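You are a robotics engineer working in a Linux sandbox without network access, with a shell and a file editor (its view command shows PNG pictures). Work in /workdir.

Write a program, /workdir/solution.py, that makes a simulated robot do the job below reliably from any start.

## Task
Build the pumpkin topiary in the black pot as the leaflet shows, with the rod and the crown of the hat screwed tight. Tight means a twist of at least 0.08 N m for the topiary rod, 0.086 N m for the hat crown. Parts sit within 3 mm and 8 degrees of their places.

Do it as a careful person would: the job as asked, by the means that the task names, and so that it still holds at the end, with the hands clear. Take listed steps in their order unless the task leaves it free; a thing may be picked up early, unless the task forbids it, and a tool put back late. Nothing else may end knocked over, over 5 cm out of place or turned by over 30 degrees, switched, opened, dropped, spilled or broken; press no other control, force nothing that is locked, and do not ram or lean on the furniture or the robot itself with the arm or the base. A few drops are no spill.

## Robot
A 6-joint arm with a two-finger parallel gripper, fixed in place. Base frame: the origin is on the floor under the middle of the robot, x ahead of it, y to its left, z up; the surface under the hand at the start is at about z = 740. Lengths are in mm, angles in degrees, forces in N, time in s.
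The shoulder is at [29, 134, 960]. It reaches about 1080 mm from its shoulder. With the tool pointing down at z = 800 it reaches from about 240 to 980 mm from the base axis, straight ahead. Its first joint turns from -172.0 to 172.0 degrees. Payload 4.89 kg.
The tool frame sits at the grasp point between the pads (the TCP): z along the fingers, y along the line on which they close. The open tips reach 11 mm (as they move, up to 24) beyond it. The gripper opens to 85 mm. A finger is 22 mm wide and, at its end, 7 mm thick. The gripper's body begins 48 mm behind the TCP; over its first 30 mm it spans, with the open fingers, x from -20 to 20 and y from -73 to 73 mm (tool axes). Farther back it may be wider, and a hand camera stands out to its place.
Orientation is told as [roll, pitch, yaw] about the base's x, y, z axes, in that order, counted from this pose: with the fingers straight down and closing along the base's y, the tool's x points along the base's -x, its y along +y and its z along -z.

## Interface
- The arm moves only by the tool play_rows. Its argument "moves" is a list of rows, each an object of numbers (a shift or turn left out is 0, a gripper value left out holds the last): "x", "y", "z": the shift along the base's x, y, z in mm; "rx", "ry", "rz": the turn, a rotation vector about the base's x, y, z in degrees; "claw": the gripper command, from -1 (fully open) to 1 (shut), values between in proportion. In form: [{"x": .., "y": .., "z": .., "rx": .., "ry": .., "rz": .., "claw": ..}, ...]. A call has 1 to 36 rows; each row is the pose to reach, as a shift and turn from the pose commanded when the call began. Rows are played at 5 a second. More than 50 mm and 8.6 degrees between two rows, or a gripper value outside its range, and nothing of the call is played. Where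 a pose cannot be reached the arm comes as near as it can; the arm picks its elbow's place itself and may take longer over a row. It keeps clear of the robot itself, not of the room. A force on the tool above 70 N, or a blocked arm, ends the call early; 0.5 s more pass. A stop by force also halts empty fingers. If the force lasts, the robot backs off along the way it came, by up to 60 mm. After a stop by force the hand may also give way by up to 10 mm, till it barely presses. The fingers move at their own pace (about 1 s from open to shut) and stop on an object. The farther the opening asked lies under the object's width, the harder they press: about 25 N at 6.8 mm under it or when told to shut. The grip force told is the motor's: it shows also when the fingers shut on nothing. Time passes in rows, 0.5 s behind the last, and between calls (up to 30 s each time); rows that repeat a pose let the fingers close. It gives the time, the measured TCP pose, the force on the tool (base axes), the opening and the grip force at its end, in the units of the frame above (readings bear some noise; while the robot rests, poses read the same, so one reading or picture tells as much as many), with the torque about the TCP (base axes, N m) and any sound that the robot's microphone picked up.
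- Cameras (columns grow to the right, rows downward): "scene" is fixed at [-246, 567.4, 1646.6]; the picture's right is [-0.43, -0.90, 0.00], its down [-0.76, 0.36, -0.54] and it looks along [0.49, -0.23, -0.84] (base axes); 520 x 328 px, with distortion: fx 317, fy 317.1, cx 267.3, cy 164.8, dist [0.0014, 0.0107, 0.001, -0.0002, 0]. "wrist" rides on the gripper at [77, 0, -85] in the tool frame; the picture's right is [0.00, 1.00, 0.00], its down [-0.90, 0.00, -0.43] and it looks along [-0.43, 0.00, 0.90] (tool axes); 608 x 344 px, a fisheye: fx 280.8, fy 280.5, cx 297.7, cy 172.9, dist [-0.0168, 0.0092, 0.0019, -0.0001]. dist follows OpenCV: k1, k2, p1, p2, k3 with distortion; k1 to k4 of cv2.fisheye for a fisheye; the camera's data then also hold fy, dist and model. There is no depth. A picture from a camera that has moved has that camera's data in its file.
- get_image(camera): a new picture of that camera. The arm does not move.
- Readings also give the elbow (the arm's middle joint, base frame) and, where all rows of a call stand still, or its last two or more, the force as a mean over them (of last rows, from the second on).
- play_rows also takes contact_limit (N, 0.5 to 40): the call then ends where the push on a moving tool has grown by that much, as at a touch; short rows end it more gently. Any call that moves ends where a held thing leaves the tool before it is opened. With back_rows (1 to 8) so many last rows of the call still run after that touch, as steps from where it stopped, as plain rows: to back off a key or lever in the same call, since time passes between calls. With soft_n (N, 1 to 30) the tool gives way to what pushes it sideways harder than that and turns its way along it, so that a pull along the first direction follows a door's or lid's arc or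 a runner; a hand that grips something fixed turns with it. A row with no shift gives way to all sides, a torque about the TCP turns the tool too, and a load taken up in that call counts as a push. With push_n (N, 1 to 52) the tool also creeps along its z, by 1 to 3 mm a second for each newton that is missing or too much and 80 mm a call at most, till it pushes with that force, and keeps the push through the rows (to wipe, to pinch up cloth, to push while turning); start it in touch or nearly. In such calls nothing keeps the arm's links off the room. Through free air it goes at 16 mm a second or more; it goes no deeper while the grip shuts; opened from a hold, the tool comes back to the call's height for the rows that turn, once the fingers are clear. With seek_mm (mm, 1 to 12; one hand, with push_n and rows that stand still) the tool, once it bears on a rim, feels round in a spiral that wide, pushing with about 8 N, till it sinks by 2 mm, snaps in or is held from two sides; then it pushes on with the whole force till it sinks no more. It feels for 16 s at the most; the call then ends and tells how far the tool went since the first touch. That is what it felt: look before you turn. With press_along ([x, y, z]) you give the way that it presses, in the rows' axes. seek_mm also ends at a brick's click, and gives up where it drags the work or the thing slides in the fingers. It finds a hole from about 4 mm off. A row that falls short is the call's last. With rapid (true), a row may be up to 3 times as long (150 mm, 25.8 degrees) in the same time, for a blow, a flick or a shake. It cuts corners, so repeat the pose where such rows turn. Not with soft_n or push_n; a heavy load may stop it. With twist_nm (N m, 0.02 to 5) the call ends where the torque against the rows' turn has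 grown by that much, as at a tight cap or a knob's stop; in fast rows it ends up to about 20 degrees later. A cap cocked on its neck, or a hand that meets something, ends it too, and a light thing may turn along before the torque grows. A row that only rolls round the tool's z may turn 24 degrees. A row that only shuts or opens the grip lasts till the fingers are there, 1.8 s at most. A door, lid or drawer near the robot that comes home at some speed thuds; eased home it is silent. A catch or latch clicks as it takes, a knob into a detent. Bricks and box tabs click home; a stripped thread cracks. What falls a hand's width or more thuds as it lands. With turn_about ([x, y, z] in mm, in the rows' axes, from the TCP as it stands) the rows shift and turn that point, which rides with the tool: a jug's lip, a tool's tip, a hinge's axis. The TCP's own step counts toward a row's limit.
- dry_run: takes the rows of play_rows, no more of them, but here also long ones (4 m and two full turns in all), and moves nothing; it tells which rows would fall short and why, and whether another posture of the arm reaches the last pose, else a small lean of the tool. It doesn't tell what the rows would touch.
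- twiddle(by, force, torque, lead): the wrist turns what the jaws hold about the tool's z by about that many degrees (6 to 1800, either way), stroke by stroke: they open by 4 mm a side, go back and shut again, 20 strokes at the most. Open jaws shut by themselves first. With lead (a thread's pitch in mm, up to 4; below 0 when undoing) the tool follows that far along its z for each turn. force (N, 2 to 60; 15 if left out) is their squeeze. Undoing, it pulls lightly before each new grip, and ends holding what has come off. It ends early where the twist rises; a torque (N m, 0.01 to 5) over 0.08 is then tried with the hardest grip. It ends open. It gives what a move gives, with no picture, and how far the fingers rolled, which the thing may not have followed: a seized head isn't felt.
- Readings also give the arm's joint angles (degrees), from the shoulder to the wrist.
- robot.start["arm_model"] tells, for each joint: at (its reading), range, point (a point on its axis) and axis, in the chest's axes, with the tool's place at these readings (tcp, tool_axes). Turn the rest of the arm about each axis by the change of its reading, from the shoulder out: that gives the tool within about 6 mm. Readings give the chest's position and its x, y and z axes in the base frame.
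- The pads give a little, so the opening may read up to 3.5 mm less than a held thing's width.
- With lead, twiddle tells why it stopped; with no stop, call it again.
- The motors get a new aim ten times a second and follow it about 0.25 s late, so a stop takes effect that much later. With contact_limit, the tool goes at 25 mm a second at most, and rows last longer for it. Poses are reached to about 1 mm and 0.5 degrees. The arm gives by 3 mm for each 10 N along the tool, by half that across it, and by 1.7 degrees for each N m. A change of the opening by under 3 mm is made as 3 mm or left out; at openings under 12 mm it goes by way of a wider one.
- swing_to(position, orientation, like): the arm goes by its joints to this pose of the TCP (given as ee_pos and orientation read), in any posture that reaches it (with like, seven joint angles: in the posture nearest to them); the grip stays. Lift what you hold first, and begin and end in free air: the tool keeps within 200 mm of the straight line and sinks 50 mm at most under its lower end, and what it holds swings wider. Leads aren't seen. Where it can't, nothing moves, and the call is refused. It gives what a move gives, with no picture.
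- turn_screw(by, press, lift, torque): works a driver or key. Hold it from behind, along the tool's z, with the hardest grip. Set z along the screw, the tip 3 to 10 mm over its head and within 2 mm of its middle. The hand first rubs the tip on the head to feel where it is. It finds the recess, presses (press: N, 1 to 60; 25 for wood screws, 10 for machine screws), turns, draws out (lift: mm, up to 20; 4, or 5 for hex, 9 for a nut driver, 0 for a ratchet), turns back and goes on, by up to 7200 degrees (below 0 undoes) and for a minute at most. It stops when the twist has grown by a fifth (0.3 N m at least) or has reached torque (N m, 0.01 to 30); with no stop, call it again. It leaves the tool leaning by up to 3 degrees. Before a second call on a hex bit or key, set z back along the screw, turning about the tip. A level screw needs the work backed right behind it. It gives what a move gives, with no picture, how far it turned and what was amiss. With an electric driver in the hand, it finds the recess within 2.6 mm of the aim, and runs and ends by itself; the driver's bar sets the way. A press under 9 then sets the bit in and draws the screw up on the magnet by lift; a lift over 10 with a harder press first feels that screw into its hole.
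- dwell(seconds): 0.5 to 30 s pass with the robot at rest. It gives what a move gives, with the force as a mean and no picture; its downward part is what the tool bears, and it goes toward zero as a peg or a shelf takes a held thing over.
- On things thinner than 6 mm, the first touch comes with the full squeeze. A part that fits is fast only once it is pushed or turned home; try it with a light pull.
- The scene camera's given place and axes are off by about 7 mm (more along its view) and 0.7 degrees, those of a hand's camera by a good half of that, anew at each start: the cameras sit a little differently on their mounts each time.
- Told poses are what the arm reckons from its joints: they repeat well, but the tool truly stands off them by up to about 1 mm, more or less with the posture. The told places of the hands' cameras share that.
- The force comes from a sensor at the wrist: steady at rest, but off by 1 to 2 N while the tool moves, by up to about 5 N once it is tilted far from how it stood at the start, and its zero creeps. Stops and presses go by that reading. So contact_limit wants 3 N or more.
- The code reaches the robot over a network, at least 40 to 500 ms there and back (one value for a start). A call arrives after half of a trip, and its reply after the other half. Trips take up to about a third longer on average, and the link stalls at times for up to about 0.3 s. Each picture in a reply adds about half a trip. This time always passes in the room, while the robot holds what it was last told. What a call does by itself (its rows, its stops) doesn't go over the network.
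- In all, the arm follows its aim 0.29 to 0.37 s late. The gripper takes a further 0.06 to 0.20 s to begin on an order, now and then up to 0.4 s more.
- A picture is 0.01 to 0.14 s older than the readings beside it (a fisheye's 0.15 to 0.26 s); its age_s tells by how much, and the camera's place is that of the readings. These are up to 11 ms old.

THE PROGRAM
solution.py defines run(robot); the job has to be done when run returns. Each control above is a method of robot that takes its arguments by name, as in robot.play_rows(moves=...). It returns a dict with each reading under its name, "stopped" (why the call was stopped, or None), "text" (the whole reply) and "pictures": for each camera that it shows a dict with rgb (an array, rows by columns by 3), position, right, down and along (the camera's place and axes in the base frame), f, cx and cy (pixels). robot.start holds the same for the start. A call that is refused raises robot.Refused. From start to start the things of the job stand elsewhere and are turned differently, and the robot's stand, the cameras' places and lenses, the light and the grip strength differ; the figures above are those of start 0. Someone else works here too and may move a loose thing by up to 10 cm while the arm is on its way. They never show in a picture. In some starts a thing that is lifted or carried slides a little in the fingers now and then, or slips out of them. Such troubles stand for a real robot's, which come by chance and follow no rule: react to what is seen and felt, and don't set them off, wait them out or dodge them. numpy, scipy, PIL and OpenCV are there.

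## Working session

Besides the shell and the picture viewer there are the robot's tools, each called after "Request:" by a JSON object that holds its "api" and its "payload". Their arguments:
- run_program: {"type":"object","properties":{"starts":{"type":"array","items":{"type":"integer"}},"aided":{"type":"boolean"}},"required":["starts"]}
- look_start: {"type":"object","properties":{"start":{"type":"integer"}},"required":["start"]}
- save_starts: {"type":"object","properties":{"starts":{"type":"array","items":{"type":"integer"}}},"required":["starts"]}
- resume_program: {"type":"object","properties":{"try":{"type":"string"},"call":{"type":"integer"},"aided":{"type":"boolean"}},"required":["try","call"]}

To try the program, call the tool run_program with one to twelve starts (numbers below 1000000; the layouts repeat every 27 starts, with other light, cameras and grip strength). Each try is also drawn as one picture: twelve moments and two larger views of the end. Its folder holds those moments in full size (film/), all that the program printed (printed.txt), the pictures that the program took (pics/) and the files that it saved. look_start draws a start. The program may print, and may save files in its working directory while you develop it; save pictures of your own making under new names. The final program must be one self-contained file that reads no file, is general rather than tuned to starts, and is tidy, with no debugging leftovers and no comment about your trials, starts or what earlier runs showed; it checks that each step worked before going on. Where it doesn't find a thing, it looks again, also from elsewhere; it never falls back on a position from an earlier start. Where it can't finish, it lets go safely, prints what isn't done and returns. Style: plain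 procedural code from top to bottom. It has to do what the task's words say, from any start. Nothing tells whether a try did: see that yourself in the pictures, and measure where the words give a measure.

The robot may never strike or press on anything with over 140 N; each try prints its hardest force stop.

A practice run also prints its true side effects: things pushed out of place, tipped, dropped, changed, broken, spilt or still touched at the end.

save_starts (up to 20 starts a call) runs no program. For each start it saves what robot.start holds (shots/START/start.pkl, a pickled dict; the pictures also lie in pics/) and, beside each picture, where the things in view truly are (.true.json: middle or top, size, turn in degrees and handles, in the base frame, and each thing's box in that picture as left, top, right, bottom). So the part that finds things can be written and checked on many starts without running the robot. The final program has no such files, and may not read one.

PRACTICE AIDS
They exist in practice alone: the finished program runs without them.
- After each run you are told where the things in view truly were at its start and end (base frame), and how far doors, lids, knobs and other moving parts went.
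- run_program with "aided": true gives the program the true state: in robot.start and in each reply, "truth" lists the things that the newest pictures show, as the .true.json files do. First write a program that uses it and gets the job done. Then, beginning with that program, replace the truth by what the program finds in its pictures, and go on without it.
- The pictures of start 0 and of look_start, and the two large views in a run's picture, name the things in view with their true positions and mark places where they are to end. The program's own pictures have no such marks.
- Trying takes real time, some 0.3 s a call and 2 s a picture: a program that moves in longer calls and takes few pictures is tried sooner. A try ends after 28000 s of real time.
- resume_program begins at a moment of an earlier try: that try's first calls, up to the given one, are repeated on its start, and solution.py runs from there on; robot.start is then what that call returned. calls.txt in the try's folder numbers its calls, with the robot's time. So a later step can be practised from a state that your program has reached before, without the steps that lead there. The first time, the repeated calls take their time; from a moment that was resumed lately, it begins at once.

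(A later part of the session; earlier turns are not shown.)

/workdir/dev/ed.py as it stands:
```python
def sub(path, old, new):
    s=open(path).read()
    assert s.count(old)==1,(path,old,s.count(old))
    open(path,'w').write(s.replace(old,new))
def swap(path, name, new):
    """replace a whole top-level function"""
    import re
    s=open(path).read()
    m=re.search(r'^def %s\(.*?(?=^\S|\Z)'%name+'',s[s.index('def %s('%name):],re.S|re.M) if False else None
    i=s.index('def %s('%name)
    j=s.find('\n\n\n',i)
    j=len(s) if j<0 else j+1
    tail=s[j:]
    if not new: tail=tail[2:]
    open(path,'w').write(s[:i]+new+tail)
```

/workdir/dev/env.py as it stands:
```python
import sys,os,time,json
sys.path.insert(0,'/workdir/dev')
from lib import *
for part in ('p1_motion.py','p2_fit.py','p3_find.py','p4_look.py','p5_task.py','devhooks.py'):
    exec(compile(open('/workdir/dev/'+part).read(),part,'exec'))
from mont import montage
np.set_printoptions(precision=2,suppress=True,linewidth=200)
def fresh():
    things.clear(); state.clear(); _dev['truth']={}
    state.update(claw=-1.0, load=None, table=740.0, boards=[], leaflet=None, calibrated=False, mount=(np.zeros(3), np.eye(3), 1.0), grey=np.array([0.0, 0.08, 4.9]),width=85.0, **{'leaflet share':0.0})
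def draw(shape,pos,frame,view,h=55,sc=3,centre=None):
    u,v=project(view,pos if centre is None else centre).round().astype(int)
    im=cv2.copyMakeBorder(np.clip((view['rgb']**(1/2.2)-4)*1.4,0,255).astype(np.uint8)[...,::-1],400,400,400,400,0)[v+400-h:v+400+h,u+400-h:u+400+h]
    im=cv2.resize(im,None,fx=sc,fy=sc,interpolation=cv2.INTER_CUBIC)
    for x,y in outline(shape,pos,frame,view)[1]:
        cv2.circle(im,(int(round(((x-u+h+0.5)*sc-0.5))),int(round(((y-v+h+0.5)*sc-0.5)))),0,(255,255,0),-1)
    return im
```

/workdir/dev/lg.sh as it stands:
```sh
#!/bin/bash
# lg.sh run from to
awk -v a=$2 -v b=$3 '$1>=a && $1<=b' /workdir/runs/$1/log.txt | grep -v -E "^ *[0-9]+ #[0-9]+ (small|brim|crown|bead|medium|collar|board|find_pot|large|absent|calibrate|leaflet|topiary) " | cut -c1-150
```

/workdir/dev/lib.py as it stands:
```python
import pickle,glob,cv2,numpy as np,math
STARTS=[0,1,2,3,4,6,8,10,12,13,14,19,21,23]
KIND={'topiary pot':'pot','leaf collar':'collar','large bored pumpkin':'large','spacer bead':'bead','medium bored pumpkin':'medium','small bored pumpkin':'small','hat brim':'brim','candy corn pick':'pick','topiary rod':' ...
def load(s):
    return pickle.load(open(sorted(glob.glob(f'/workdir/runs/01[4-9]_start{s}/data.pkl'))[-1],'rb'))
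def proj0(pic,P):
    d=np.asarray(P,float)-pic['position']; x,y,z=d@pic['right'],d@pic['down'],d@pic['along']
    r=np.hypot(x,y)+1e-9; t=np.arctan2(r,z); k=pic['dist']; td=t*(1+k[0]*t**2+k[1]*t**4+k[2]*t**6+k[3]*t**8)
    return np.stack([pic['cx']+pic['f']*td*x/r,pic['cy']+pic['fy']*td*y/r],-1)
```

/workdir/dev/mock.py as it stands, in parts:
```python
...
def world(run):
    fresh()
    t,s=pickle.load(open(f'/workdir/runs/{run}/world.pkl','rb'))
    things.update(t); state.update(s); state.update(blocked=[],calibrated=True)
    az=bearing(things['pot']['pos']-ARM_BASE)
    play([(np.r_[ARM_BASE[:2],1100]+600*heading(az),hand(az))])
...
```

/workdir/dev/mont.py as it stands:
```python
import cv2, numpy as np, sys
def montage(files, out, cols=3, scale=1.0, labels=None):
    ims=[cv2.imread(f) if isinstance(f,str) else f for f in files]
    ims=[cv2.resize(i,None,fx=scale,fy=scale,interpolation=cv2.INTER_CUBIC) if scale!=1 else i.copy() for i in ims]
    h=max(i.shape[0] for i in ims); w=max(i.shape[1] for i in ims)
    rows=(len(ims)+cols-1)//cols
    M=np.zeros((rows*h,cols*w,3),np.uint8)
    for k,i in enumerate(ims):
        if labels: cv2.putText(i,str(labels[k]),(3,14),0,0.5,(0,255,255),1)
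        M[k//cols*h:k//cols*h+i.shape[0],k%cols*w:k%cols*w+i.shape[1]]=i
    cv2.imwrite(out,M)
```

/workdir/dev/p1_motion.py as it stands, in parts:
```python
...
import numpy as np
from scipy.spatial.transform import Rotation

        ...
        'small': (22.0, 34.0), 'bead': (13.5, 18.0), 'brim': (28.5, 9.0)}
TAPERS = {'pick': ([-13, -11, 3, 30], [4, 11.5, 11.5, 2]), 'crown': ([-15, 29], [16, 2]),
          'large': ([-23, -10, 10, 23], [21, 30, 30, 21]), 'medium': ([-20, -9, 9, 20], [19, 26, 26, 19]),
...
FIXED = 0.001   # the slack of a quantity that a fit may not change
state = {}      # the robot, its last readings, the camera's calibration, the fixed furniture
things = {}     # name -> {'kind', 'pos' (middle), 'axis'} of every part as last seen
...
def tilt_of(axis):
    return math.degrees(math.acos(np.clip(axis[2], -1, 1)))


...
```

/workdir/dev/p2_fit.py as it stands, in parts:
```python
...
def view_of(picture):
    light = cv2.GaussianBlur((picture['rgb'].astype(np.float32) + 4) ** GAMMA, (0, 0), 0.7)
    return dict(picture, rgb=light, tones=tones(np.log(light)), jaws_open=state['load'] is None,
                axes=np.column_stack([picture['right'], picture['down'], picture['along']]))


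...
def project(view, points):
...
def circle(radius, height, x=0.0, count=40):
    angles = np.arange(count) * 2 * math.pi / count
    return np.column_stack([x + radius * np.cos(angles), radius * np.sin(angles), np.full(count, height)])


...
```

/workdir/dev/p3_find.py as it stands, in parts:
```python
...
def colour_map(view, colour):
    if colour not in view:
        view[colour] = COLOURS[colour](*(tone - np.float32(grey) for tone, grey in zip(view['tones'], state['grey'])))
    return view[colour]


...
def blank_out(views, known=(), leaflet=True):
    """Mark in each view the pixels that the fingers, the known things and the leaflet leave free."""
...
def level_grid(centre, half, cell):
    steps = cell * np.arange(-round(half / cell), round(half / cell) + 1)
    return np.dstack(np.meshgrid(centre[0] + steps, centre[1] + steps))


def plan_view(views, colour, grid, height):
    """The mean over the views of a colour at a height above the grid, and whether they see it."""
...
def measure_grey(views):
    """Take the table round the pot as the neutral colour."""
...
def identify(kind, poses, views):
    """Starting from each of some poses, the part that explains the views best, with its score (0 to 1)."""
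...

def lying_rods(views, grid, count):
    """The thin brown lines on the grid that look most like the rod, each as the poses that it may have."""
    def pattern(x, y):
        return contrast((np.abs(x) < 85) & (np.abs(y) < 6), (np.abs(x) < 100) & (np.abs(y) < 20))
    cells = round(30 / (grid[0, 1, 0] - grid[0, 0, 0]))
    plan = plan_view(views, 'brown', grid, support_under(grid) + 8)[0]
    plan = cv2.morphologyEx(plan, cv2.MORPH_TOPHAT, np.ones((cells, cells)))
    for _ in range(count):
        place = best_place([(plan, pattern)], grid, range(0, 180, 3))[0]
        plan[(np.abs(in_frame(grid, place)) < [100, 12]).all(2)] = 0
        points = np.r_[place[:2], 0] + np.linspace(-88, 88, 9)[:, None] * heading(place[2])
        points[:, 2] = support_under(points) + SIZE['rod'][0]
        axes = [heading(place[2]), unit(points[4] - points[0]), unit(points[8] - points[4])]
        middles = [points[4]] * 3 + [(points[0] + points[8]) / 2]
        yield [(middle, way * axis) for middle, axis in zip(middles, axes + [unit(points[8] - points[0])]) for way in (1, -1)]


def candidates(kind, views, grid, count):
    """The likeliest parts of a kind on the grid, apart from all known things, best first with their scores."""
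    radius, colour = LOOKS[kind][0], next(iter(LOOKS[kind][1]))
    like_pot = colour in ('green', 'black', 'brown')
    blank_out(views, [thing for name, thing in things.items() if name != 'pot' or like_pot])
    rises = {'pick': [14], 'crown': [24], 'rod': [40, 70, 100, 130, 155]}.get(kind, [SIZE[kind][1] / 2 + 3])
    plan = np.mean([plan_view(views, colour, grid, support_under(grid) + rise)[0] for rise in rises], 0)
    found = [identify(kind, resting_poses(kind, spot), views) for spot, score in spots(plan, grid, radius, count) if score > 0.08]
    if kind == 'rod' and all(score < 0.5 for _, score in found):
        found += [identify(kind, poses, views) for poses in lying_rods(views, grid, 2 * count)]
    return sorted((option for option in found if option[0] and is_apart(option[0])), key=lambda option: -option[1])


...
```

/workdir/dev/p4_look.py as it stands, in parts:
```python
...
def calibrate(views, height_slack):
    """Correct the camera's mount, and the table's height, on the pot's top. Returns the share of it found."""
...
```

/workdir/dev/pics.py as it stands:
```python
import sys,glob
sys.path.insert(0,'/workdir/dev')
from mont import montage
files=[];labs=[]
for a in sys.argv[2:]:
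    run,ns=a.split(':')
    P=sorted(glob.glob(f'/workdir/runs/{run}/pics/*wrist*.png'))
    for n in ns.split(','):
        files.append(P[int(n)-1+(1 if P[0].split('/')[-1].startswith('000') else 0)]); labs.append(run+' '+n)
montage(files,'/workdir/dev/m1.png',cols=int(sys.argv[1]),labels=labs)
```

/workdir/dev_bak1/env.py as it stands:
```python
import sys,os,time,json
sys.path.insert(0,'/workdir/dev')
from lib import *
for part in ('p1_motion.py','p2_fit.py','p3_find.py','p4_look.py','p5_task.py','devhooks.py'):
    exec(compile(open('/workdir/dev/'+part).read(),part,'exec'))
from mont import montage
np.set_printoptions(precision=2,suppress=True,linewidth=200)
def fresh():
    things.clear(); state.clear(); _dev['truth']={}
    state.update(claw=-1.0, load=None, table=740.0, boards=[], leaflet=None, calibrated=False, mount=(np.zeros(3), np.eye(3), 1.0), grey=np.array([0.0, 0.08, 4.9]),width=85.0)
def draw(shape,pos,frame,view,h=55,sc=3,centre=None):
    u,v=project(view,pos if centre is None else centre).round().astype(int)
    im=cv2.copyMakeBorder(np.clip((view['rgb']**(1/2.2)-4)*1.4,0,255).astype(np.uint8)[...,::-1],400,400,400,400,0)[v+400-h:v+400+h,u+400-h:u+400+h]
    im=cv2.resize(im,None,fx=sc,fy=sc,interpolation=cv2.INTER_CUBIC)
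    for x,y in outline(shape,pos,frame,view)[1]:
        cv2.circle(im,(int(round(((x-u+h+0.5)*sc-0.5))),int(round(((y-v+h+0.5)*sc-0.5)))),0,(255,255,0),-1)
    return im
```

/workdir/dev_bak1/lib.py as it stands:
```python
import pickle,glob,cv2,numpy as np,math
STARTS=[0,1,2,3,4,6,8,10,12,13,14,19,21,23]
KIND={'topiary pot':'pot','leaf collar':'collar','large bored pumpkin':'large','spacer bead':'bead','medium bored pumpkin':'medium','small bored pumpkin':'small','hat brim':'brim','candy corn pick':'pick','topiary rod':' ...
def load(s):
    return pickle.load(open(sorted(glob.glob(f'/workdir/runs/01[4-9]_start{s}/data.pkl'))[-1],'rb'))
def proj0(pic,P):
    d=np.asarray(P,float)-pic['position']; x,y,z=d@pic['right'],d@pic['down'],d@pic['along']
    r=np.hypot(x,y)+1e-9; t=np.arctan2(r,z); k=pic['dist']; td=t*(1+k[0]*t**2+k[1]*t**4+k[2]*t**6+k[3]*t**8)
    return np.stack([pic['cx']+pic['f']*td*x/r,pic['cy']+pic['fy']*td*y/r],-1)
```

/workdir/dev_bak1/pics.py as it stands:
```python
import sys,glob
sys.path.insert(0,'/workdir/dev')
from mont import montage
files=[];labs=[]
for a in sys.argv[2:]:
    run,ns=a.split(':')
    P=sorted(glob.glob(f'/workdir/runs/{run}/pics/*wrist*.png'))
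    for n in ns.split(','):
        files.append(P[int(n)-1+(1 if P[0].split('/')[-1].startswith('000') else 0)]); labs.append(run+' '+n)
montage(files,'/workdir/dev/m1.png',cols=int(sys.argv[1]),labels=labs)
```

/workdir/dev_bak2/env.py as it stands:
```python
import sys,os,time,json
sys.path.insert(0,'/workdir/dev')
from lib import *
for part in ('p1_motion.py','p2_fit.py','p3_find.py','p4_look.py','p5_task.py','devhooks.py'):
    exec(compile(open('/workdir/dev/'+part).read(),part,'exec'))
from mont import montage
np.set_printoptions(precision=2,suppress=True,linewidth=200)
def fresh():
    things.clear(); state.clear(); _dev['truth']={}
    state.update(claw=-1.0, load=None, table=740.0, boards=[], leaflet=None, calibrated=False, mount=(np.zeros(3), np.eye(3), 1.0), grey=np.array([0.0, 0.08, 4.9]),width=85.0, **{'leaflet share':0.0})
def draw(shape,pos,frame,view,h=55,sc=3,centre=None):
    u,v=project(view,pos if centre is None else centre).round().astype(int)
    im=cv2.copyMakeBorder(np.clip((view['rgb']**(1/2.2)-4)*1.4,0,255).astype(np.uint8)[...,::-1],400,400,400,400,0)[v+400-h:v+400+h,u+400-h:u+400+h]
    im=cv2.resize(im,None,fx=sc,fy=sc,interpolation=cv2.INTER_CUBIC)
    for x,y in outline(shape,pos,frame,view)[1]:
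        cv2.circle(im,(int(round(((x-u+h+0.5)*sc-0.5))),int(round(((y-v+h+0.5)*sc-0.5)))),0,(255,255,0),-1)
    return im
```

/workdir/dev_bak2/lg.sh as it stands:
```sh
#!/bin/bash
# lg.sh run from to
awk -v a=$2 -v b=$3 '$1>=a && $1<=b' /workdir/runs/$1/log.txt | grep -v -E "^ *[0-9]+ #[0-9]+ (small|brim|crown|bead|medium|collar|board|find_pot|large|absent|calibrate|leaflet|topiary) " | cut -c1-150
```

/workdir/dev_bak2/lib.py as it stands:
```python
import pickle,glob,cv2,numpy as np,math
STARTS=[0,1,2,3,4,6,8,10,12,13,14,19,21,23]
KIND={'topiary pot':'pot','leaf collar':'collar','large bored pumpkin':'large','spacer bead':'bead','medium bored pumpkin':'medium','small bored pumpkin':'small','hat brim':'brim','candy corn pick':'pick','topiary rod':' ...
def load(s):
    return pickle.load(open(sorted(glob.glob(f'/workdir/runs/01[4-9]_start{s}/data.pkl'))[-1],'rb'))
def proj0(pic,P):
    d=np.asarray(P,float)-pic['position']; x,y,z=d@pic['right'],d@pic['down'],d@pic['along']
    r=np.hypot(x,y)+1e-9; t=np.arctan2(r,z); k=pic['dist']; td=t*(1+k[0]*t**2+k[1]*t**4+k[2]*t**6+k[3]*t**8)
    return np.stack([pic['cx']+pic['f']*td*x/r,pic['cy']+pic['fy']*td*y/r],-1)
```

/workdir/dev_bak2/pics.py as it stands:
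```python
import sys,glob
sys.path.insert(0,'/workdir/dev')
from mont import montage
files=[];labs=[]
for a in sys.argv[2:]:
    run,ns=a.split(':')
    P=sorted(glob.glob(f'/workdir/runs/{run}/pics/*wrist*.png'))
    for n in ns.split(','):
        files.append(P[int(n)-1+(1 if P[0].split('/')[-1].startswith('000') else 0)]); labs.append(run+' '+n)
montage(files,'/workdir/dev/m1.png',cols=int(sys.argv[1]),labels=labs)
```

Request:
{"api": "run_program", "payload": {"starts": [11,12,13,14,16,17,18,19], "aided": true}}

```text
start 11: the program ran to its end; ended at 1703 s after 647 calls; force stops 0; side effects: none; picture: runs/030_start11/film.png
truly, at the start (base frame, mm): topiary pot middle [517.0, 309.0, 780.0], turned -68.0 degrees; leaf collar middle [461.0, 579.0, 754.0], turned -14.0 degrees; large bored pumpkin middle [309.0, 609.0, 775.0], turned 53.0 degrees; spacer bead middle [225.0, 668.0, 749.0], turned -139.0 degrees; medium bored pumpkin middle [358.0, 526.0, 772.0], turned 113.0 degrees; spacer bead middle [305.0, 421.0, 754.0], turned -150.0 degrees; small bored pumpkin middle [671.0, 240.0, 783.0], turned -43.0 degrees; hat brim middle [334.0, 741.0, 757.0], turned 26.0 degrees; candy corn pick middle [848.0, 195.0, 751.0], turned 142.0 degrees; candy corn pick middle [690.0, 113.0, 776.0], turned -43.0 degrees; topiary rod middle [795.0, 234.0, 841.0], turned -43.0 degrees; hat crown middle [614.0, 177.0, 795.0], turned -43.0 degrees; topiary parts board middle [318.0, 587.0, 746.0], turned -45.0 degrees
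truly, at the end (base frame, mm): topiary pot middle [518.0, 309.0, 780.0], turned -68.0 degrees; leaf collar middle [518.0, 309.0, 825.0], turned -23.0 degrees; large bored pumpkin middle [518.0, 310.0, 853.0], turned -13.0 degrees; spacer bead middle [518.0, 309.0, 943.0], turned 104.0 degrees; medium bored pumpkin middle [518.0, 310.0, 914.0], turned -142.0 degrees; spacer bead middle [517.0, 309.0, 885.0], turned 117.0 degrees; small bored pumpkin middle [518.0, 309.0, 969.0], turned -33.0 degrees; hat brim middle [518.0, 309.0, 990.0], turned -17.0 degrees; candy corn pick middle [501.0, 353.0, 830.0], turned -13.0 degrees; candy corn pick middle [535.0, 266.0, 830.0], turned -23.0 degrees; hat crown middle [518.0, 309.0, 1024.0], turned -172.0 degrees; topiary fittings board middle [704.0, 208.0, 753.0], turned -43.0 degrees; topiary leaflet middle [773.0, 601.0, 873.0], turned -45.0 degrees
 189 #27 TROUBLE the second pick is nowhere to be seen
 792 #79 TROUBLE the leaf collar is not where it was
The topiary is built.

start 12: the program ran to its end; ended at 1675 s after 689 calls; force stops 0; side effects: none; picture: runs/030_start12/film.png
truly, at the start (base frame, mm): topiary pot middle [318.0, 543.0, 780.0], turned -102.0 degrees; leaf collar middle [245.0, 709.0, 757.0], turned -44.0 degrees; large bored pumpkin middle [2.0, 613.0, 775.0], turned 143.0 degrees; spacer bead middle [70.0, 805.0, 749.0], turned -122.0 degrees; medium bored pumpkin middle [49.0, 492.0, 766.0], turned -48.0 degrees; spacer bead middle [164.0, 624.0, 761.0], turned -39.0 degrees; small bored pumpkin middle [456.0, 309.0, 783.0], turned -45.0 degrees; hat brim middle [13.0, 746.0, 744.0], turned -64.0 degrees; candy corn pick middle [693.0, 228.0, 752.0], turned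 59.0 degrees; candy corn pick middle [396.0, 479.0, 752.0], turned -64.0 degrees; topiary rod middle [580.0, 298.0, 841.0], turned -45.0 degrees; hat crown middle [396.0, 249.0, 795.0], turned -45.0 degrees; topiary parts board middle [125.0, 655.0, 746.0], turned -39.0 degrees
truly, at the end (base frame, mm): topiary pot middle [319.0, 546.0, 780.0], turned -99.0 degrees; leaf collar middle [318.0, 546.0, 825.0], turned -154.0 degrees; large bored pumpkin middle [318.0, 546.0, 853.0], turned 118.0 degrees; spacer bead middle [319.0, 547.0, 943.0], turned 60.0 degrees; medium bored pumpkin middle [319.0, 545.0, 914.0], turned 98.0 degrees; spacer bead middle [318.0, 546.0, 885.0], turned -62.0 degrees; small bored pumpkin middle [319.0, 546.0, 969.0], turned -20.0 degrees; hat brim middle [318.0, 546.0, 990.0], turned -99.0 degrees; candy corn pick middle [326.0, 592.0, 830.0], turned 87.0 degrees; candy corn pick middle [311.0, 500.0, 830.0], turned -49.0 degrees; hat crown middle [319.0, 546.0, 1024.0], turned -156.0 degrees; topiary leaflet middle [527.0, 687.0, 873.0], turned -48.0 degrees; topiary parts board middle [125.0, 655.0, 746.0], turned -39.0 degrees
 859 #70 TROUBLE the large pumpkin jams on its way down
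The topiary is built.

start 13: the program ran to its end; ended at 1784 s after 680 calls; force stops 0; side effects: none; picture: runs/030_start13/film.png
truly, at the start (base frame, mm): topiary pot middle [357.0, 494.0, 780.0], turned 17.0 degrees; leaf collar middle [286.0, 663.0, 757.0], turned -51.0 degrees; large bored pumpkin middle [45.0, 694.0, 768.0], turned 41.0 degrees; spacer bead middle [189.0, 715.0, 761.0], turned -107.0 degrees; medium bored pumpkin middle [119.0, 530.0, 772.0], turned -46.0 degrees; spacer bead middle [172.0, 563.0, 761.0], turned 39.0 degrees; small bored pumpkin middle [521.0, 291.0, 783.0], turned -54.0 degrees; hat brim middle [-17.0, 635.0, 751.0], turned -131.0 degrees; candy corn pick middle [591.0, 137.0, 751.0], turned 168.0 degrees; candy corn pick middle [336.0, 201.0, 751.0], turned 87.0 degrees; topiary rod middle [642.0, 261.0, 841.0], turned -54.0 degrees; hat crown middle [452.0, 242.0, 795.0], turned -54.0 degrees; topiary fittings board middle [547.0, 254.0, 753.0], turned -54.0 degrees
truly, at the end (base frame, mm): topiary pot middle [357.0, 495.0, 780.0], turned 16.0 degrees; leaf collar middle [358.0, 495.0, 825.0], turned -89.0 degrees; large bored pumpkin middle [357.0, 495.0, 853.0], turned 101.0 degrees; spacer bead middle [358.0, 495.0, 943.0], turned -128.0 degrees; medium bored pumpkin middle [357.0, 495.0, 914.0], turned 7.0 degrees; spacer bead middle [357.0, 495.0, 885.0], turned -102.0 degrees; small bored pumpkin middle [357.0, 495.0, 969.0], turned -32.0 degrees; hat brim middle [358.0, 495.0, 990.0], turned -178.0 degrees; candy corn pick middle [402.0, 508.0, 830.0], turned -107.0 degrees; candy corn pick middle [312.0, 482.0, 830.0], turned -63.0 degrees; hat crown middle [357.0,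 495.0, 1024.0], turned -164.0 degrees; topiary leaflet middle [573.0, 667.0, 873.0], turned -40.0 degrees; topiary parts board middle [146.0, 624.0, 746.0], turned -46.0 degrees
 314 #37 TROUBLE stopped in row 7: the held thing left the tool; the commanded pose is now
 472 #57 TROUBLE stopped in row 5: the held thing left the tool; the commanded pose is now
The topiary is built.

start 14: the program ran to its end; ended at 1420 s after 531 calls; force stops 0; side effects: none; picture: runs/030_start14/film.png
truly, at the start (base frame, mm): topiary pot middle [366.0, 356.0, 780.0], turned -67.0 degrees; leaf collar middle [277.0, 562.0, 757.0], turned -43.0 degrees; large bored pumpkin middle [124.0, 497.0, 775.0], turned 136.0 degrees; spacer bead middle [32.0, 547.0, 754.0], turned 63.0 degrees; medium bored pumpkin middle [216.0, 357.0, 766.0], turned -138.0 degrees; spacer bead middle [228.0, 472.0, 761.0], turned 25.0 degrees; small bored pumpkin middle [532.0, 169.0, 783.0], turned -44.0 degrees; hat brim middle [199.0, 684.0, 757.0], turned 170.0 degrees; candy corn pick middle [672.0, -20.0, 751.0], turned -147.0 degrees; candy corn pick middle [549.0, 42.0, 776.0], turned -44.0 degrees; topiary rod middle [656.0, 161.0, 841.0], turned -44.0 degrees; hat crown middle [473.0, 108.0, 795.0], turned -44.0 degrees; topiary parts board middle [183.0, 532.0, 746.0], turned -43.0 degrees
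truly, at the end (base frame, mm): topiary pot middle [366.0, 357.0, 780.0], turned -67.0 degrees; leaf collar middle [366.0, 357.0, 825.0], turned -41.0 degrees; large bored pumpkin middle [365.0, 356.0, 853.0], turned 122.0 degrees; spacer bead middle [365.0, 356.0, 943.0], turned -116.0 degrees; medium bored pumpkin middle [365.0, 356.0, 914.0], turned -151.0 degrees; spacer bead middle [365.0, 357.0, 885.0], turned -154.0 degrees; small bored pumpkin middle [366.0, 356.0, 969.0], turned -19.0 degrees; hat brim middle [366.0, 356.0, 990.0], turned 131.0 degrees; candy corn pick middle [384.0, 313.0, 830.0], turned -169.0 degrees; candy corn pick middle [348.0, 399.0, 830.0], turned 5.0 degrees; hat crown middle [366.0, 356.0, 1024.0], turned 171.0 degrees; topiary leaflet middle [614.0, 552.0, 873.0], turned -49.0 degrees; topiary parts board middle [183.0, 532.0, 746.0], turned -43.0 degrees
The topiary is built.

start 16: the program ran to its end; ended at 1382 s after 559 calls; force stops 0; side effects: none; picture: runs/030_start16/film.png
truly, at the start (base frame, mm): topiary pot middle [424.0, 442.0, 780.0], turned 111.0 degrees; leaf collar middle [376.0, 696.0, 745.0], turned -150.0 degrees; large bored pumpkin middle [217.0, 713.0, 775.0], turned -136.0 degrees; spacer bead middle [131.0, 736.0, 749.0], turned 145.0 degrees; medium bored pumpkin middle [166.0, 484.0, 772.0], turned 101.0 degrees; spacer bead middle [252.0, 572.0, 761.0], turned -47.0 degrees; small bored pumpkin middle [576.0, 287.0, 783.0], turned -46.0 degrees; hat brim middle [45.0, 634.0, 744.0], turned 132.0 degrees; candy corn pick middle [722.0, 143.0, 751.0], turned 49.0 degrees; candy corn pick middle [504.0, 60.0, 752.0], turned 92.0 degrees; topiary rod middle [700.0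, 274.0, 841.0], turned -46.0 degrees; hat crown middle [515.0, 228.0, 795.0], turned -46.0 degrees; topiary fittings board middle [607.0, 254.0, 753.0], turned -46.0 degrees
truly, at the end (base frame, mm): topiary pot middle [425.0, 442.0, 780.0], turned 110.0 degrees; leaf collar middle [425.0, 442.0, 825.0], turned 103.0 degrees; large bored pumpkin middle [426.0, 442.0, 853.0], turned -175.0 degrees; spacer bead middle [426.0, 442.0, 943.0], turned 117.0 degrees; medium bored pumpkin middle [425.0, 442.0, 914.0], turned 61.0 degrees; spacer bead middle [425.0, 441.0, 885.0], turned 95.0 degrees; small bored pumpkin middle [425.0, 442.0, 969.0], turned -39.0 degrees; hat brim middle [426.0, 442.0, 990.0], turned 90.0 degrees; candy corn pick middle [409.0, 486.0, 830.0], turned -98.0 degrees; candy corn pick middle [441.0, 397.0, 830.0], turned -139.0 degrees; hat crown middle [425.0, 442.0, 1024.0], turned -168.0 degrees; topiary leaflet middle [628.0, 680.0, 873.0], turned -41.0 degrees; topiary parts board middle [218.0, 607.0, 746.0], turned -47.0 degrees
 602 #56 SLID -42.26 [-0.7 0.0 -0.7] [-0.7 -0.0 -0.7]
The topiary is built.

start 17: the program ran to its end; ended at 1682 s after 753 calls; force stops 0; side effects: none; picture: runs/030_start17/film.png
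truly, at the start (base frame, mm): topiary pot middle [270.0, 381.0, 780.0], turned 49.0 degrees; leaf collar middle [300.0, 723.0, 745.0], turned 179.0 degrees; large bored pumpkin middle [119.0, 718.0, 763.0], turned -154.0 degrees; spacer bead middle [61.0, 652.0, 749.0], turned -73.0 degrees; medium bored pumpkin middle [86.0, 427.0, 772.0], turned 63.0 degrees; spacer bead middle [216.0, 420.0, 749.0], turned -73.0 degrees; small bored pumpkin middle [494.0, 212.0, 783.0], turned -43.0 degrees; hat brim middle [107.0, 566.0, 757.0], turned 40.0 degrees; candy corn pick middle [635.0, 114.0, 751.0], turned -50.0 degrees; candy corn pick middle [512.0, 85.0, 776.0], turned -43.0 degrees; topiary rod middle [618.0, 205.0, 841.0], turned -43.0 degrees; hat crown middle [435.0, 150.0, 795.0], turned -43.0 degrees; topiary leaflet middle [597.0, 570.0, 873.0], turned -47.0 degrees; topiary parts board middle [141.0, 552.0, 746.0], turned -45.0 degrees
truly, at the end (base frame, mm): topiary pot middle [271.0, 380.0, 780.0], turned 47.0 degrees; leaf collar middle [271.0, 381.0, 825.0], turned 79.0 degrees; large bored pumpkin middle [271.0, 380.0, 853.0], turned 151.0 degrees; spacer bead middle [271.0, 381.0, 885.0], turned 174.0 degrees; medium bored pumpkin middle [272.0, 381.0, 914.0], turned 173.0 degrees; spacer bead middle [208.0, 373.0, 749.0], turned -97.0 degrees; small bored pumpkin middle [494.0, 212.0, 783.0], turned -43.0 degrees; hat brim middle [107.0, 566.0, 757.0], turned 40.0 degrees; candy corn pick middle [239.0, 345.0, 830.0], turned -122.0 degrees; candy corn pick middle [303.0, 415.0, 830.0], turned 1.0 degrees; topiary rod middle [271.0, 380.0, 908.0], turned -130.0 degrees; hat crown middle [435.0, 150.0, 795.0], turned -43.0 degrees
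 607 #56 SLID -40.31 [-0.6 0.0 -0.8] [-0.6 -0.0 -0.8]
 947 #91 TROUBLE stopped in row 5: the held thing left the tool; the commanded pose is now
1063 #118 TROUBLE the second bead is nowhere to be seen
1186 #145 TROUBLE the second bead is nowhere to be seen
1309 #172 TROUBLE the second bead is nowhere to be seen
1431 #199 TROUBLE the second bead is nowhere to be seen
1552 #226 TROUBLE the second bead is nowhere to be seen
1674 #253 TROUBLE the second bead is nowhere to be seen
Not done: second bead, small pumpkin, hat brim, hat crown

start 18: the program ran to its end; ended at 1347 s after 531 calls; force stops 0; side effects: none; picture: runs/030_start18/film.png
truly, at the start (base frame, mm): topiary pot middle [362.0, 407.0, 780.0], turned -71.0 degrees; leaf collar middle [364.0, 681.0, 752.0], turned 57.0 degrees; large bored pumpkin middle [270.0, 656.0, 775.0], turned -144.0 degrees; spacer bead middle [187.0, 673.0, 761.0], turned 67.0 degrees; medium bored pumpkin middle [204.0, 508.0, 772.0], turned 142.0 degrees; spacer bead middle [313.0, 591.0, 761.0], turned -13.0 degrees; small bored pumpkin middle [573.0, 280.0, 783.0], turned -49.0 degrees; hat brim middle [117.0, 724.0, 744.0], turned -22.0 degrees; candy corn pick middle [640.0, 205.0, 776.0], turned -49.0 degrees; candy corn pick middle [580.0, 152.0, 776.0], turned -49.0 degrees; topiary rod middle [696.0, 261.0, 841.0], turned -49.0 degrees; hat crown middle [510.0, 223.0, 795.0], turned -49.0 degrees; topiary parts board middle [212.0, 623.0, 746.0], turned -45.0 degrees
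truly, at the end (base frame, mm): topiary pot middle [362.0, 409.0, 780.0], turned -72.0 degrees; leaf collar middle [363.0, 409.0, 825.0], turned -61.0 degrees; large bored pumpkin middle [363.0, 408.0, 853.0], turned 33.0 degrees; spacer bead middle [363.0, 408.0, 885.0], turned -164.0 degrees; medium bored pumpkin middle [362.0, 409.0, 914.0], turned 112.0 degrees; spacer bead middle [362.0, 408.0, 943.0], turned -29.0 degrees; small bored pumpkin middle [363.0, 409.0, 969.0], turned -24.0 degrees; hat brim middle [362.0, 409.0, 990.0], turned -64.0 degrees; candy corn pick middle [348.0, 453.0, 830.0], turned -16.0 degrees; candy corn pick middle [377.0, 364.0, 830.0], turned -18.0 degrees; hat crown middle [362.0, 408.0, 1024.0], turned -165.0 degrees; topiary parts board middle [212.0, 623.0, 746.0], turned -45.0 degrees; topiary leaflet middle [636.0, 674.0, 873.0], turned -37.0 degrees
The topiary is built.

start 19: the program ran to its end; ended at 1655 s after 653 calls; force stops 0; side effects: topiary large on the floor; picture: runs/030_start19/film.png
truly, at the start (base frame, mm): topiary pot middle [372.0, 595.0, 780.0], turned 92.0 degrees; leaf collar middle [335.0, 746.0, 755.0], turned -135.0 degrees; large bored pumpkin middle [119.0, 803.0, 775.0], turned 56.0 degrees; spacer bead middle [-16.0, 738.0, 749.0], turned 22.0 degrees; medium bored pumpkin middle [57.0, 640.0, 765.0], turned -78.0 degrees; spacer bead middle [212.0, 694.0, 761.0], turned -45.0 degrees; small bored pumpkin middle [527.0, 380.0, 783.0], turned -45.0 degrees; hat brim middle [254.0, 827.0, 757.0], turned 109.0 degrees; candy corn pick middle [653.0, 279.0, 751.0], turned 145.0 degrees; candy corn pick middle [370.0, 387.0, 751.0], turned 56.0 degrees; topiary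 rod middle [651.0, 369.0, 841.0], turned -45.0 degrees; hat crown middle [467.0, 320.0, 795.0], turned -45.0 degrees; topiary fittings board middle [559.0, 347.0, 753.0], turned -45.0 degrees
truly, at the end (base frame, mm): topiary pot middle [373.0, 596.0, 780.0], turned 90.0 degrees; leaf collar middle [373.0, 596.0, 825.0], turned -174.0 degrees; large bored pumpkin middle [30.0, 699.0, 30.0], turned 19.0 degrees; spacer bead middle [-16.0, 738.0, 749.0], turned 22.0 degrees; medium bored pumpkin middle [57.0, 632.0, 760.0], turned -75.0 degrees; spacer bead middle [212.0, 694.0, 761.0], turned -45.0 degrees; small bored pumpkin middle [527.0, 380.0, 783.0], turned -45.0 degrees; hat brim middle [254.0, 827.0, 757.0], turned 109.0 degrees; candy corn pick middle [373.0, 643.0, 830.0], turned -66.0 degrees; candy corn pick middle [373.0, 549.0, 830.0], turned 64.0 degrees; topiary rod middle [373.0, 596.0, 908.0], turned -130.0 degrees; hat crown middle [467.0, 320.0, 795.0], turned -45.0 degrees
 752 #64 TROUBLE stopped in row 13: the held thing left the tool; the commanded pose is no
 887 #91 TROUBLE the large pumpkin is nowhere to be seen
1040 #118 TROUBLE the large pumpkin is nowhere to be seen
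1192 #145 TROUBLE the large pumpkin is nowhere to be seen
1342 #172 TROUBLE the large pumpkin is nowhere to be seen
1494 #199 TROUBLE the large pumpkin is nowhere to be seen
1644 #226 TROUBLE the large pumpkin is nowhere to be seen
Not done: large pumpkin, first bead, medium pumpkin, second bead, small pumpkin, hat brim, hat crown
```

```bash
cd /workdir; dev/lg.sh 030_start19 690 760; dev/lg.sh 030_start17 915 950; grep " bead (" runs/030_start17/log.txt | tail -4; dev/lg.sh 030_start12 820 1000 | head -30; dev/lg.sh 030_start11 735 800;  grep " pick (" runs/030_start11/log.txt; python3 dev/pics.py 2 030_start17:97,99,102,104 030_start19:64,65
```

```text
 701 #59 seated collar 0.38 1.00 [0.1 -0.0 1.0] 0.47 err[0.1 0.9 1.0]t0
 701 #59 DONE leaf collar
 722 #63 locate large pumpkin 4 (0.71) (1.24 [-0.2 0.2 0.0] err[-0.5 0.6 0.6]t0)
 737 #64 hover 0.60 1.00 [0.5 -0.5 0.6] lean -40 slant 40 [0.0 0.0 7.8] 73.80
 746 #64 grip 59.60 35.90 [0.0 -0.4 0.1] (0.80 -0.40 -2.10)
 752 #64 TROUBLE stopped in row 13: the held thing left the tool; the commanded pose is now the measured one
 930 #90 locate second bead 4 (0.75) (0.73 [-0.0 -0.5 -1.0] err[0.8 0.1 -0.0]t180)
 936 #91 hover 0.77 1.00 [0.3 -0.1 0.3] lean -12 slant 12 [-8.0 0.0 19.6] 41.00
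 943 #91 grip 26.40 25.30 [0.1 -0.4 -0.5] (-0.70 -1.40 1.90)
 947 #91 TROUBLE stopped in row 5: the held thing left the tool; the commanded pose is now the measured one
1492 #212 bead (0.19) (err[-0.7 -0.7 2.0]t0)
1552 #226 bead (0.09) (err[-2.3 1.4 7.9]t0)
1614 #239 bead (0.20) (err[0.3 -0.3 1.9]t0)
1674 #253 bead (0.09) (err[-3.7 5.1 14.5]t0)
 824 #70 touch [0.5 0.0 0.0] [0.4 0.2 -15.4] (0.90 1.40 -1.20)
 830 #70 in at [-1.1 -0.7 -21.4]
 832 #70 slid to 140.1 (2.30 1.30 -6.40)
 835 #70 slid to 139.7 (1.60 1.30 -7.80)
 839 #70 slid to 140.6 (1.80 0.70 -6.90)
 842 #70 slid to 141.0 (2.20 0.30 -5.90)
 846 #70 slid to 139.9 (1.90 0.80 -6.30)
 850 #70 slid to 139.5 (1.90 0.50 -6.30)
 853 #70 slid to 138.8 (2.10 1.10 -6.10)
 857 #70 slid to 138.7 (1.70 0.50 -6.00)
 859 #70 TROUBLE the large pumpkin jams on its way down
 924 #73 seated large 0.24 0.01 [0.2 -0.4 -4.5] 0.12 err[33.3 194.0 85.5]t0
 990 #87 locate large pumpkin 4 (0.73) (0.81 [-0.1 0.7 1.0] err[-0.5 0.4 0.9]t0)
 758 #74 seated rod 0.81 1.00 [0.0 0.1 0.6] 0.13 err[-0.1 0.5 0.6]t0
 758 #74 DONE rod
 779 #78 locate leaf collar 4 (0.58 0.57) (20.75 [-0.2 0.4 1.1] err[-0.4 0.6 0.2]t20)
 792 #79 hover 0.07 0.00 [-1.3 0.5 -1.1] lean -40 slant 19 [8.0 0.0 17.1] 70.00
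 792 #79 TROUBLE the leaf collar is not where it was
  43 #11 pick (0.62 0.15) (err[-1.6 1.0 1.4]t0 err[-0.2 5.6 1.2]t104)
  97 #18 pick (0.63 0.09) (err[0.4 0.5 0.1]t0 err[12.9 9.0 -5.6]t104)
 241 #37 pick (0.16) (err[2.3 5.8 1.8]t104)
 305 #51 pick (0.28) (err[-1.8 2.8 7.3]t104)
```

View /workdir/dev/m1.png

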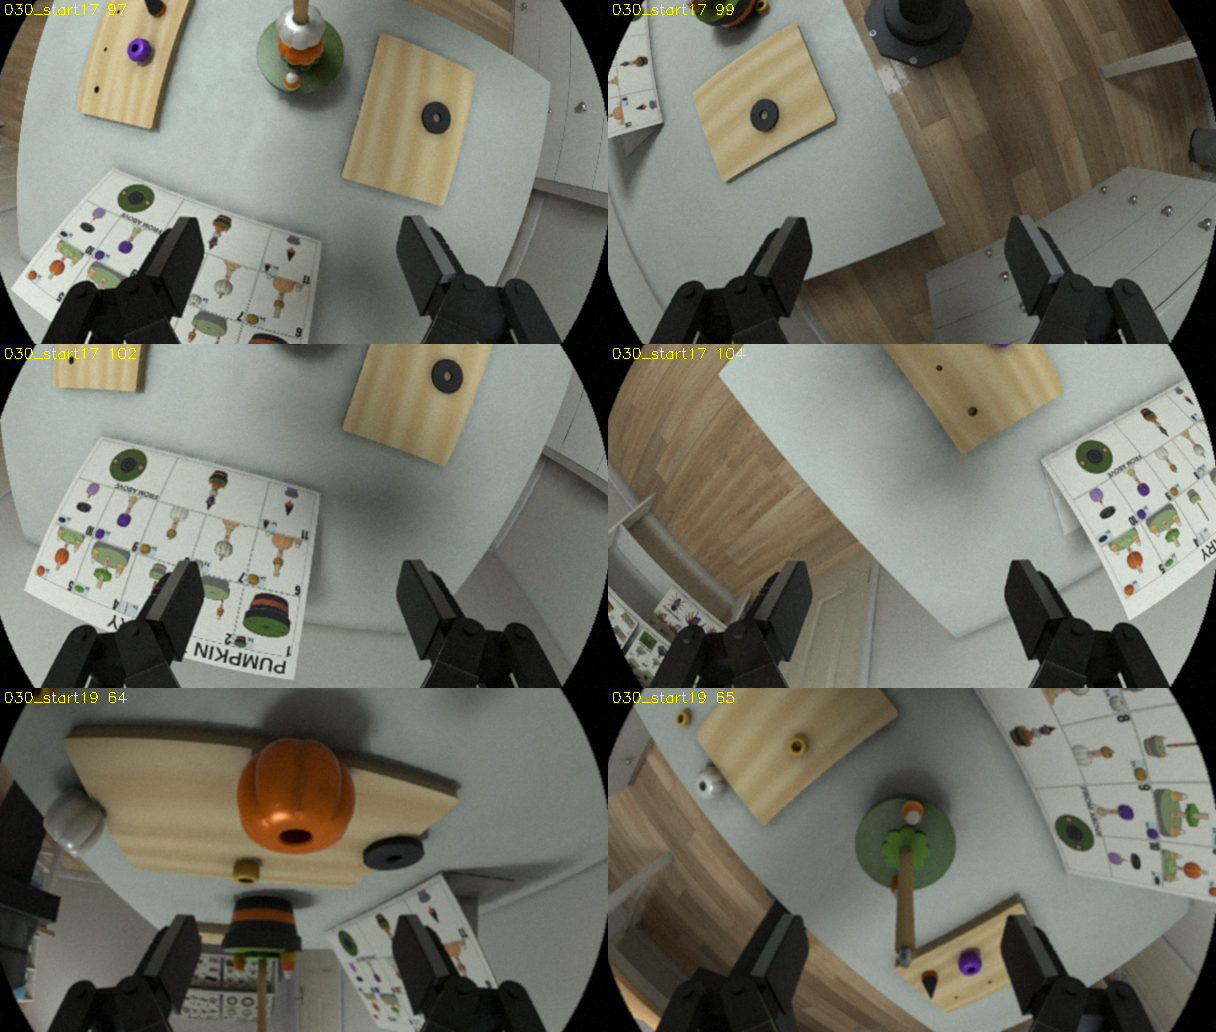

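```bash
cd /workdir; awk '$2>744 && $2<756' runs/030_start19/calls.txt
cat > dev/x1.py <<'E'


def run(robot):
    s=robot.start
    print(s['time_s'],s['ee_pos'],s['orientation'],s['grip_width'],s['text'][-260:])
    for i in range(10):
        r=robot.get_image(camera='scene')
        print(r['time_s'],[(t['centre'],t['tilt']) for t in r['truth'] if 'large' in t['name']])
E
cat dev/p1_motion.py dev/x1.py dev/devhooks.py > solution.py
```

```text
271 744.1 s play_rows
272 746.2 s play_rows
273 748.5 s play_rows
274 752.3 s play_rows
275 754.3 s dwell
```

Request:
{"api": "resume_program", "payload": {"try": "030_start19", "call": 274, "aided": true}}

```text
start 19: the program crashed; ended at 753 s after 1 calls; force stops 0; side effects: topiary large on the floor; picture: runs/031_start19/film.png
truly, at the start (base frame, mm): topiary pot middle [372.0, 595.0, 780.0], turned 92.0 degrees; leaf collar middle [335.0, 746.0, 755.0], turned -135.0 degrees; large bored pumpkin middle [119.0, 803.0, 775.0], turned 56.0 degrees; spacer bead middle [-16.0, 738.0, 749.0], turned 22.0 degrees; medium bored pumpkin middle [57.0, 640.0, 765.0], turned -78.0 degrees; spacer bead middle [212.0, 694.0, 761.0], turned -45.0 degrees; small bored pumpkin middle [527.0, 380.0, 783.0], turned -45.0 degrees; hat brim middle [254.0, 827.0, 757.0], turned 109.0 degrees; candy corn pick middle [653.0, 279.0, 751.0], turned 145.0 degrees; candy corn pick middle [370.0, 387.0, 751.0], turned 56.0 degrees; topiary rod middle [651.0, 369.0, 841.0], turned -45.0 degrees; hat crown middle [467.0, 320.0, 795.0], turned -45.0 degrees; topiary fittings board middle [559.0, 347.0, 753.0], turned -45.0 degrees
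truly, at the end (base frame, mm): topiary pot middle [373.0, 596.0, 780.0], turned 90.0 degrees; leaf collar middle [373.0, 596.0, 825.0], turned -174.0 degrees; spacer bead middle [-16.0, 738.0, 749.0], turned 22.0 degrees; medium bored pumpkin middle [57.0, 632.0, 760.0], turned -75.0 degrees; spacer bead middle [212.0, 694.0, 761.0], turned -45.0 degrees; small bored pumpkin middle [527.0, 380.0, 783.0], turned -45.0 degrees; hat brim middle [254.0, 827.0, 757.0], turned 109.0 degrees; candy corn pick middle [373.0, 643.0, 830.0], turned -66.0 degrees; candy corn pick middle [373.0, 549.0, 830.0], turned 64.0 degrees; topiary rod middle [373.0, 596.0, 908.0], turned -130.0 degrees; hat crown middle [467.0, 320.0, 795.0], turned -45.0 degrees; topiary parts board middle [177.0, 729.0, 746.0], turned -45.0 degrees
752.3 [140.0, 694.5, 1053.7] [0.0, -39.3, -36.1] 0.0  turn about the tool's z of: [50.0, -300.0]
chest position: [-0.1, 0.2, 959.9]
chest axes: [[1.0, -0.0001, 0.0], [0.0001, 1.0, -0.0001], [0.0, 0.0001, 1.0]]
heard: thud
stopped in row 13: the held thing left the tool; the commanded pose is now the measured one
Traceback (most recent call last):
  File "solution.py", line 412, in run
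    print(r['time_s'],[(t['centre'],t['tilt']) for t in r['truth'] if 'large' in t['name']])
          ~^^^^^^^^^^
KeyError: 'time_s'
```

```bash
cd /workdir; cat > /tmp/d2.py <<'E'
exec(open('/workdir/dev/env.py').read())
fresh()
import glob
P=sorted(glob.glob('/workdir/runs/030_start19/pics/*wrist*.png'))
off=1 if P[0].split('/')[-1].startswith('000') else 0
ims=[]
for n,pot in ((64,(373,596,780)),):
    f=P[n-1+off]; d=json.load(open(f[:-4]+'.json')); print(d.keys())
    pic={k:(np.array(v) if isinstance(v,list) else v) for k,v in d.items()}
    im=cv2.imread(f); pic['rgb']=im[...,::-1]; v=view_of(pic)
    c=project(v,np.array(pot,float)).round().astype(int); sc=7
    crop=cv2.resize(im[c[1]-45:c[1]+45,c[0]-50:c[0]+50],None,fx=sc,fy=sc,interpolation=cv2.INTER_CUBIC)
    crop=np.clip(crop*1.5,0,255).astype(np.uint8)
    for r,h in ((50,-40),(54,0),(57,26),(61,40)):
        for x,y in project(v,np.array(pot)+circle(r,h,count=60)):
            cv2.circle(crop,(int((x-c[0]+50.5)*sc),int((y-c[1]+45.5)*sc)),1,(255,255,0),-1)
    cv2.imwrite('/workdir/dev/m1.png',crop[::-1,::-1])
E
python3 /tmp/d2.py
```

```text
dict_keys(['position', 'right', 'down', 'along', 'f', 'cx', 'cy', 'fy', 'dist', 'model', 'age_s'])
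```

View /workdir/dev/m1.png

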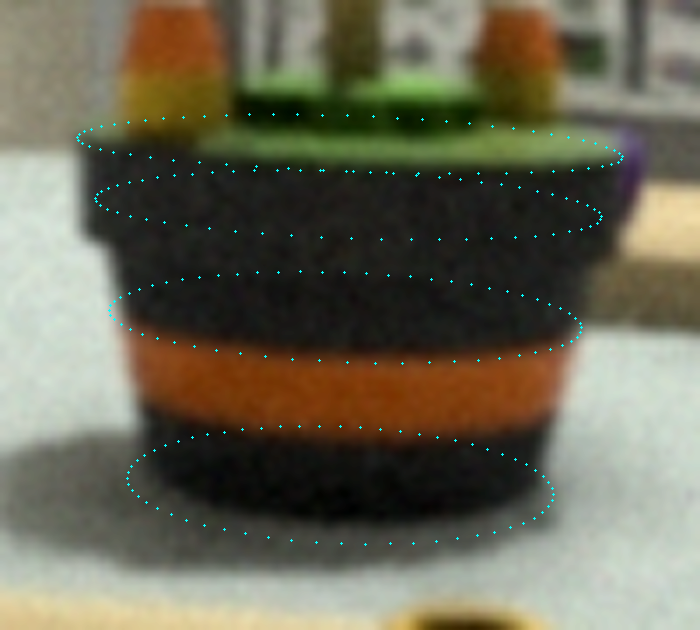

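```bash
cd /workdir; cat >> dev/env.py <<'E'
import glob
def run_views(run,n0,n1):
    P=sorted(glob.glob(f'/workdir/runs/{run}/pics/*wrist*.png'))
    off=1 if P[0].split('/')[-1].startswith('000') else 0
    out=[]
    for n in range(n0,n1+1):
        f=P[n-1+off]; pic={k:(np.array(v) if isinstance(v,list) else v) for k,v in json.load(open(f[:-4]+'.json')).items()}
        pic['rgb']=cv2.imread(f)[...,::-1]; out.append(view_of(pic))
    return out
def run_world(run):
    """redo the first calibration of a run offline"""
    fresh(); t,s=pickle.load(open(f'/workdir/runs/{run}/world.pkl','rb'))
    things.update(t); state.update(s); state['leaflet share']=1
    v=run_views(run,2,18); measure_grey(v); calibrate(v,FIXED); calibrate(v,FIXED)
E
python3 - <<'E'
import sys; sys.path.insert(0,'/workdir/dev')
from ed import *
P1,P2,P3,P4,P5=['/workdir/dev/'+n for n in ('p1_motion.py','p2_fit.py','p3_find.py','p4_look.py','p5_task.py')]
sub(P1,"TAPERS = {'pick'","TAPERS = {'pot': ([-40, 14, 16], [46, 55, 61]),\n          'pick'")
swap(P3,'lying_rods','''def fallen_rods(views, grid, count):
    """The thin brown lines in the space above the grid that look most like the rod, each as its two possible poses."""
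    for view in views:
        view['thin'] = cv2.morphologyEx(colour_map(view, 'brown'), cv2.MORPH_TOPHAT, np.ones((21, 21)))
    steps = np.array([grid[0, 1, 0] - grid[0, 0, 0]] * 2 + [7.0])
    corner = np.r_[grid[0, 0], state['table'] + 7]
    space = np.dstack([plan_view(views, 'thin', grid, corner[2] + steps[2] * level)[0].T for level in range(18)])
    points = corner + steps * np.argwhere(np.ones(space.shape, bool))
    random = np.random.default_rng(0)
    for _ in range(count):
        ends = points[np.argsort(space, axis=None)[-4000:]][random.integers(4000, size=(2, 200000))]
        span = np.linalg.norm(ends[0] - ends[1], axis=1)
        ends = ends[:, (span > 110) & (span < 175)]
        middles, axes = ends.mean(0), (ends[0] - ends[1]) / np.linalg.norm(ends[0] - ends[1], axis=1)[:, None]
        cells = (middles[:, None] + np.linspace(-84, 84, 22)[:, None] * axes[:, None] - corner) / steps
        scores = np.sqrt(map_coordinates(space, np.moveaxis(cells, -1, 0), order=1)).mean(1)
        if not len(scores):
            return
        middle, axis = middles[np.argmax(scores)], axes[np.argmax(scores)]
        yield [(middle + offset * axis, way * axis) for way in (1, -1) for offset in (0, 9, -9)]
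        space[(np.linalg.norm(np.cross(points - middle, axis), axis=1) < 16).reshape(space.shape)] = 0
''')
sub(P3,"for poses in lying_rods(views, grid, 2 * count)]","for poses in fallen_rods(views, grid, 2 * count)]")
sub(P1,"from scipy.spatial.transform","from scipy.ndimage import map_coordinates\nfrom scipy.spatial.transform")
E
cat > /tmp/d3.py <<'E'
exec(open('/workdir/dev/env.py').read())
note=lambda *a:0
for run,n,true in (('022_start0',62,(199,411,747)),('029_start0',61,(516,441,747)),('029_start5',61,(475,288,768)),('029_start2',76,(630,378,773)),('029_start9',76,(610,317,808))):
    run_world(run); v=run_views(run,n-9,n)
    for k in ('rod','first pick','second pick'): things.pop(k,None)
    t0=time.time(); grid=level_grid(things['pot']['pos'],620,4)
    blank_out(v,things.values())
    out=[]
    for poses in fallen_rods(v,grid,6):
        t,s=identify('rod',poses,v)
        out.append('%.2f d%.0f>%.0f t%.0f'%(s,np.linalg.norm(poses[0][0]-true),np.linalg.norm(t['pos']-true),tilt_of(t['axis'])) if t else '-')
    print(run,out,'%.0fs'%(time.time()-t0))
E
python3 /tmp/d3.py
```

```text
022_start0 ['0.32 d313>312 t88', '0.10 d473>477 t44', '0.13 d482>491 t48', '0.02 d596>601 t133', '0.33 d309>309 t90', '0.37 d486>484 t90'] 3s
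029_start0 ['0.36 d180>181 t89', '0.14 d678>678 t138', '0.03 d800>800 t49', '0.13 d716>728 t131', '0.31 d188>183 t90', '0.38 d734>729 t90'] 3s
029_start5 ['0.39 d30>35 t90', '0.44 d761>766 t90', '0.17 d738>740 t129', '0.23 d34>32 t122', '0.08 d842>847 t132', '0.32 d22>29 t90'] 3s
029_start2 ['0.42 d95>93 t90', '0.07 d897>906 t50', '0.36 d9>19 t92', '0.37 d351>357 t55', '0.36 d838>837 t90', '0.23 d103>100 t91'] 3s
029_start9 ['0.37 d81>89 t90', '0.42 d514>518 t63', '0.43 d744>743 t90', '0.32 d729>740 t98', '0.23 d13>16 t130', '0.50 d364>360 t45'] 3s
```

```bash
cd /workdir; cat > /tmp/d4.py <<'E'
exec(open('/workdir/dev/env.py').read())
note=lambda *a:0
ims=[]
for run,n,true in (('029_start0',61,(516,441,747)),('029_start5',61,(475,288,768)),('029_start2',76,(630,378,773)),('029_start9',76,(610,317,808))):
    run_world(run); v=run_views(run,n-9,n); old=run_views(run,2,11)
    vv=min(v,key=lambda w:np.linalg.norm(project(w,np.array(true,float))-[300,120]))
    o=min(old,key=lambda w:np.linalg.norm(w['position']-vv['position'])+300*np.linalg.norm(w['along']-vv['along']))
    print(run,o['position']-vv['position'])
    c=project(vv,np.array(true,float)).round().astype(int)
    def crop(a): 
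        a=cv2.copyMakeBorder(a,100,100,100,100,0); return cv2.resize(a[c[1]+20:c[1]+180,c[0]:c[0]+200],None,fx=1.6,fy=1.6)
    rgb=lambda w:np.clip(w['rgb']**(1/2.2)-4,0,255).astype(np.uint8)[...,::-1]
    g=lambda a:np.dstack([np.clip(a*255,0,255).astype(np.uint8)]*3)
    b=colour_map(vv,'brown')
    ims+=[crop(rgb(vv)),crop(rgb(o)),crop(g(b)),crop(g(2*cv2.morphologyEx(b,cv2.MORPH_TOPHAT,np.ones((21,21)))))]
montage(ims,'/workdir/dev/m1.png',cols=4)
E
python3 /tmp/d4.py
```

```text
029_start0 [0.8 0.4 0.4]
029_start5 [ 1.  -3.9 -0.4]
029_start2 [-1.  -0.2  0. ]
029_start9 [-1.5  1.3 -0.2]
```

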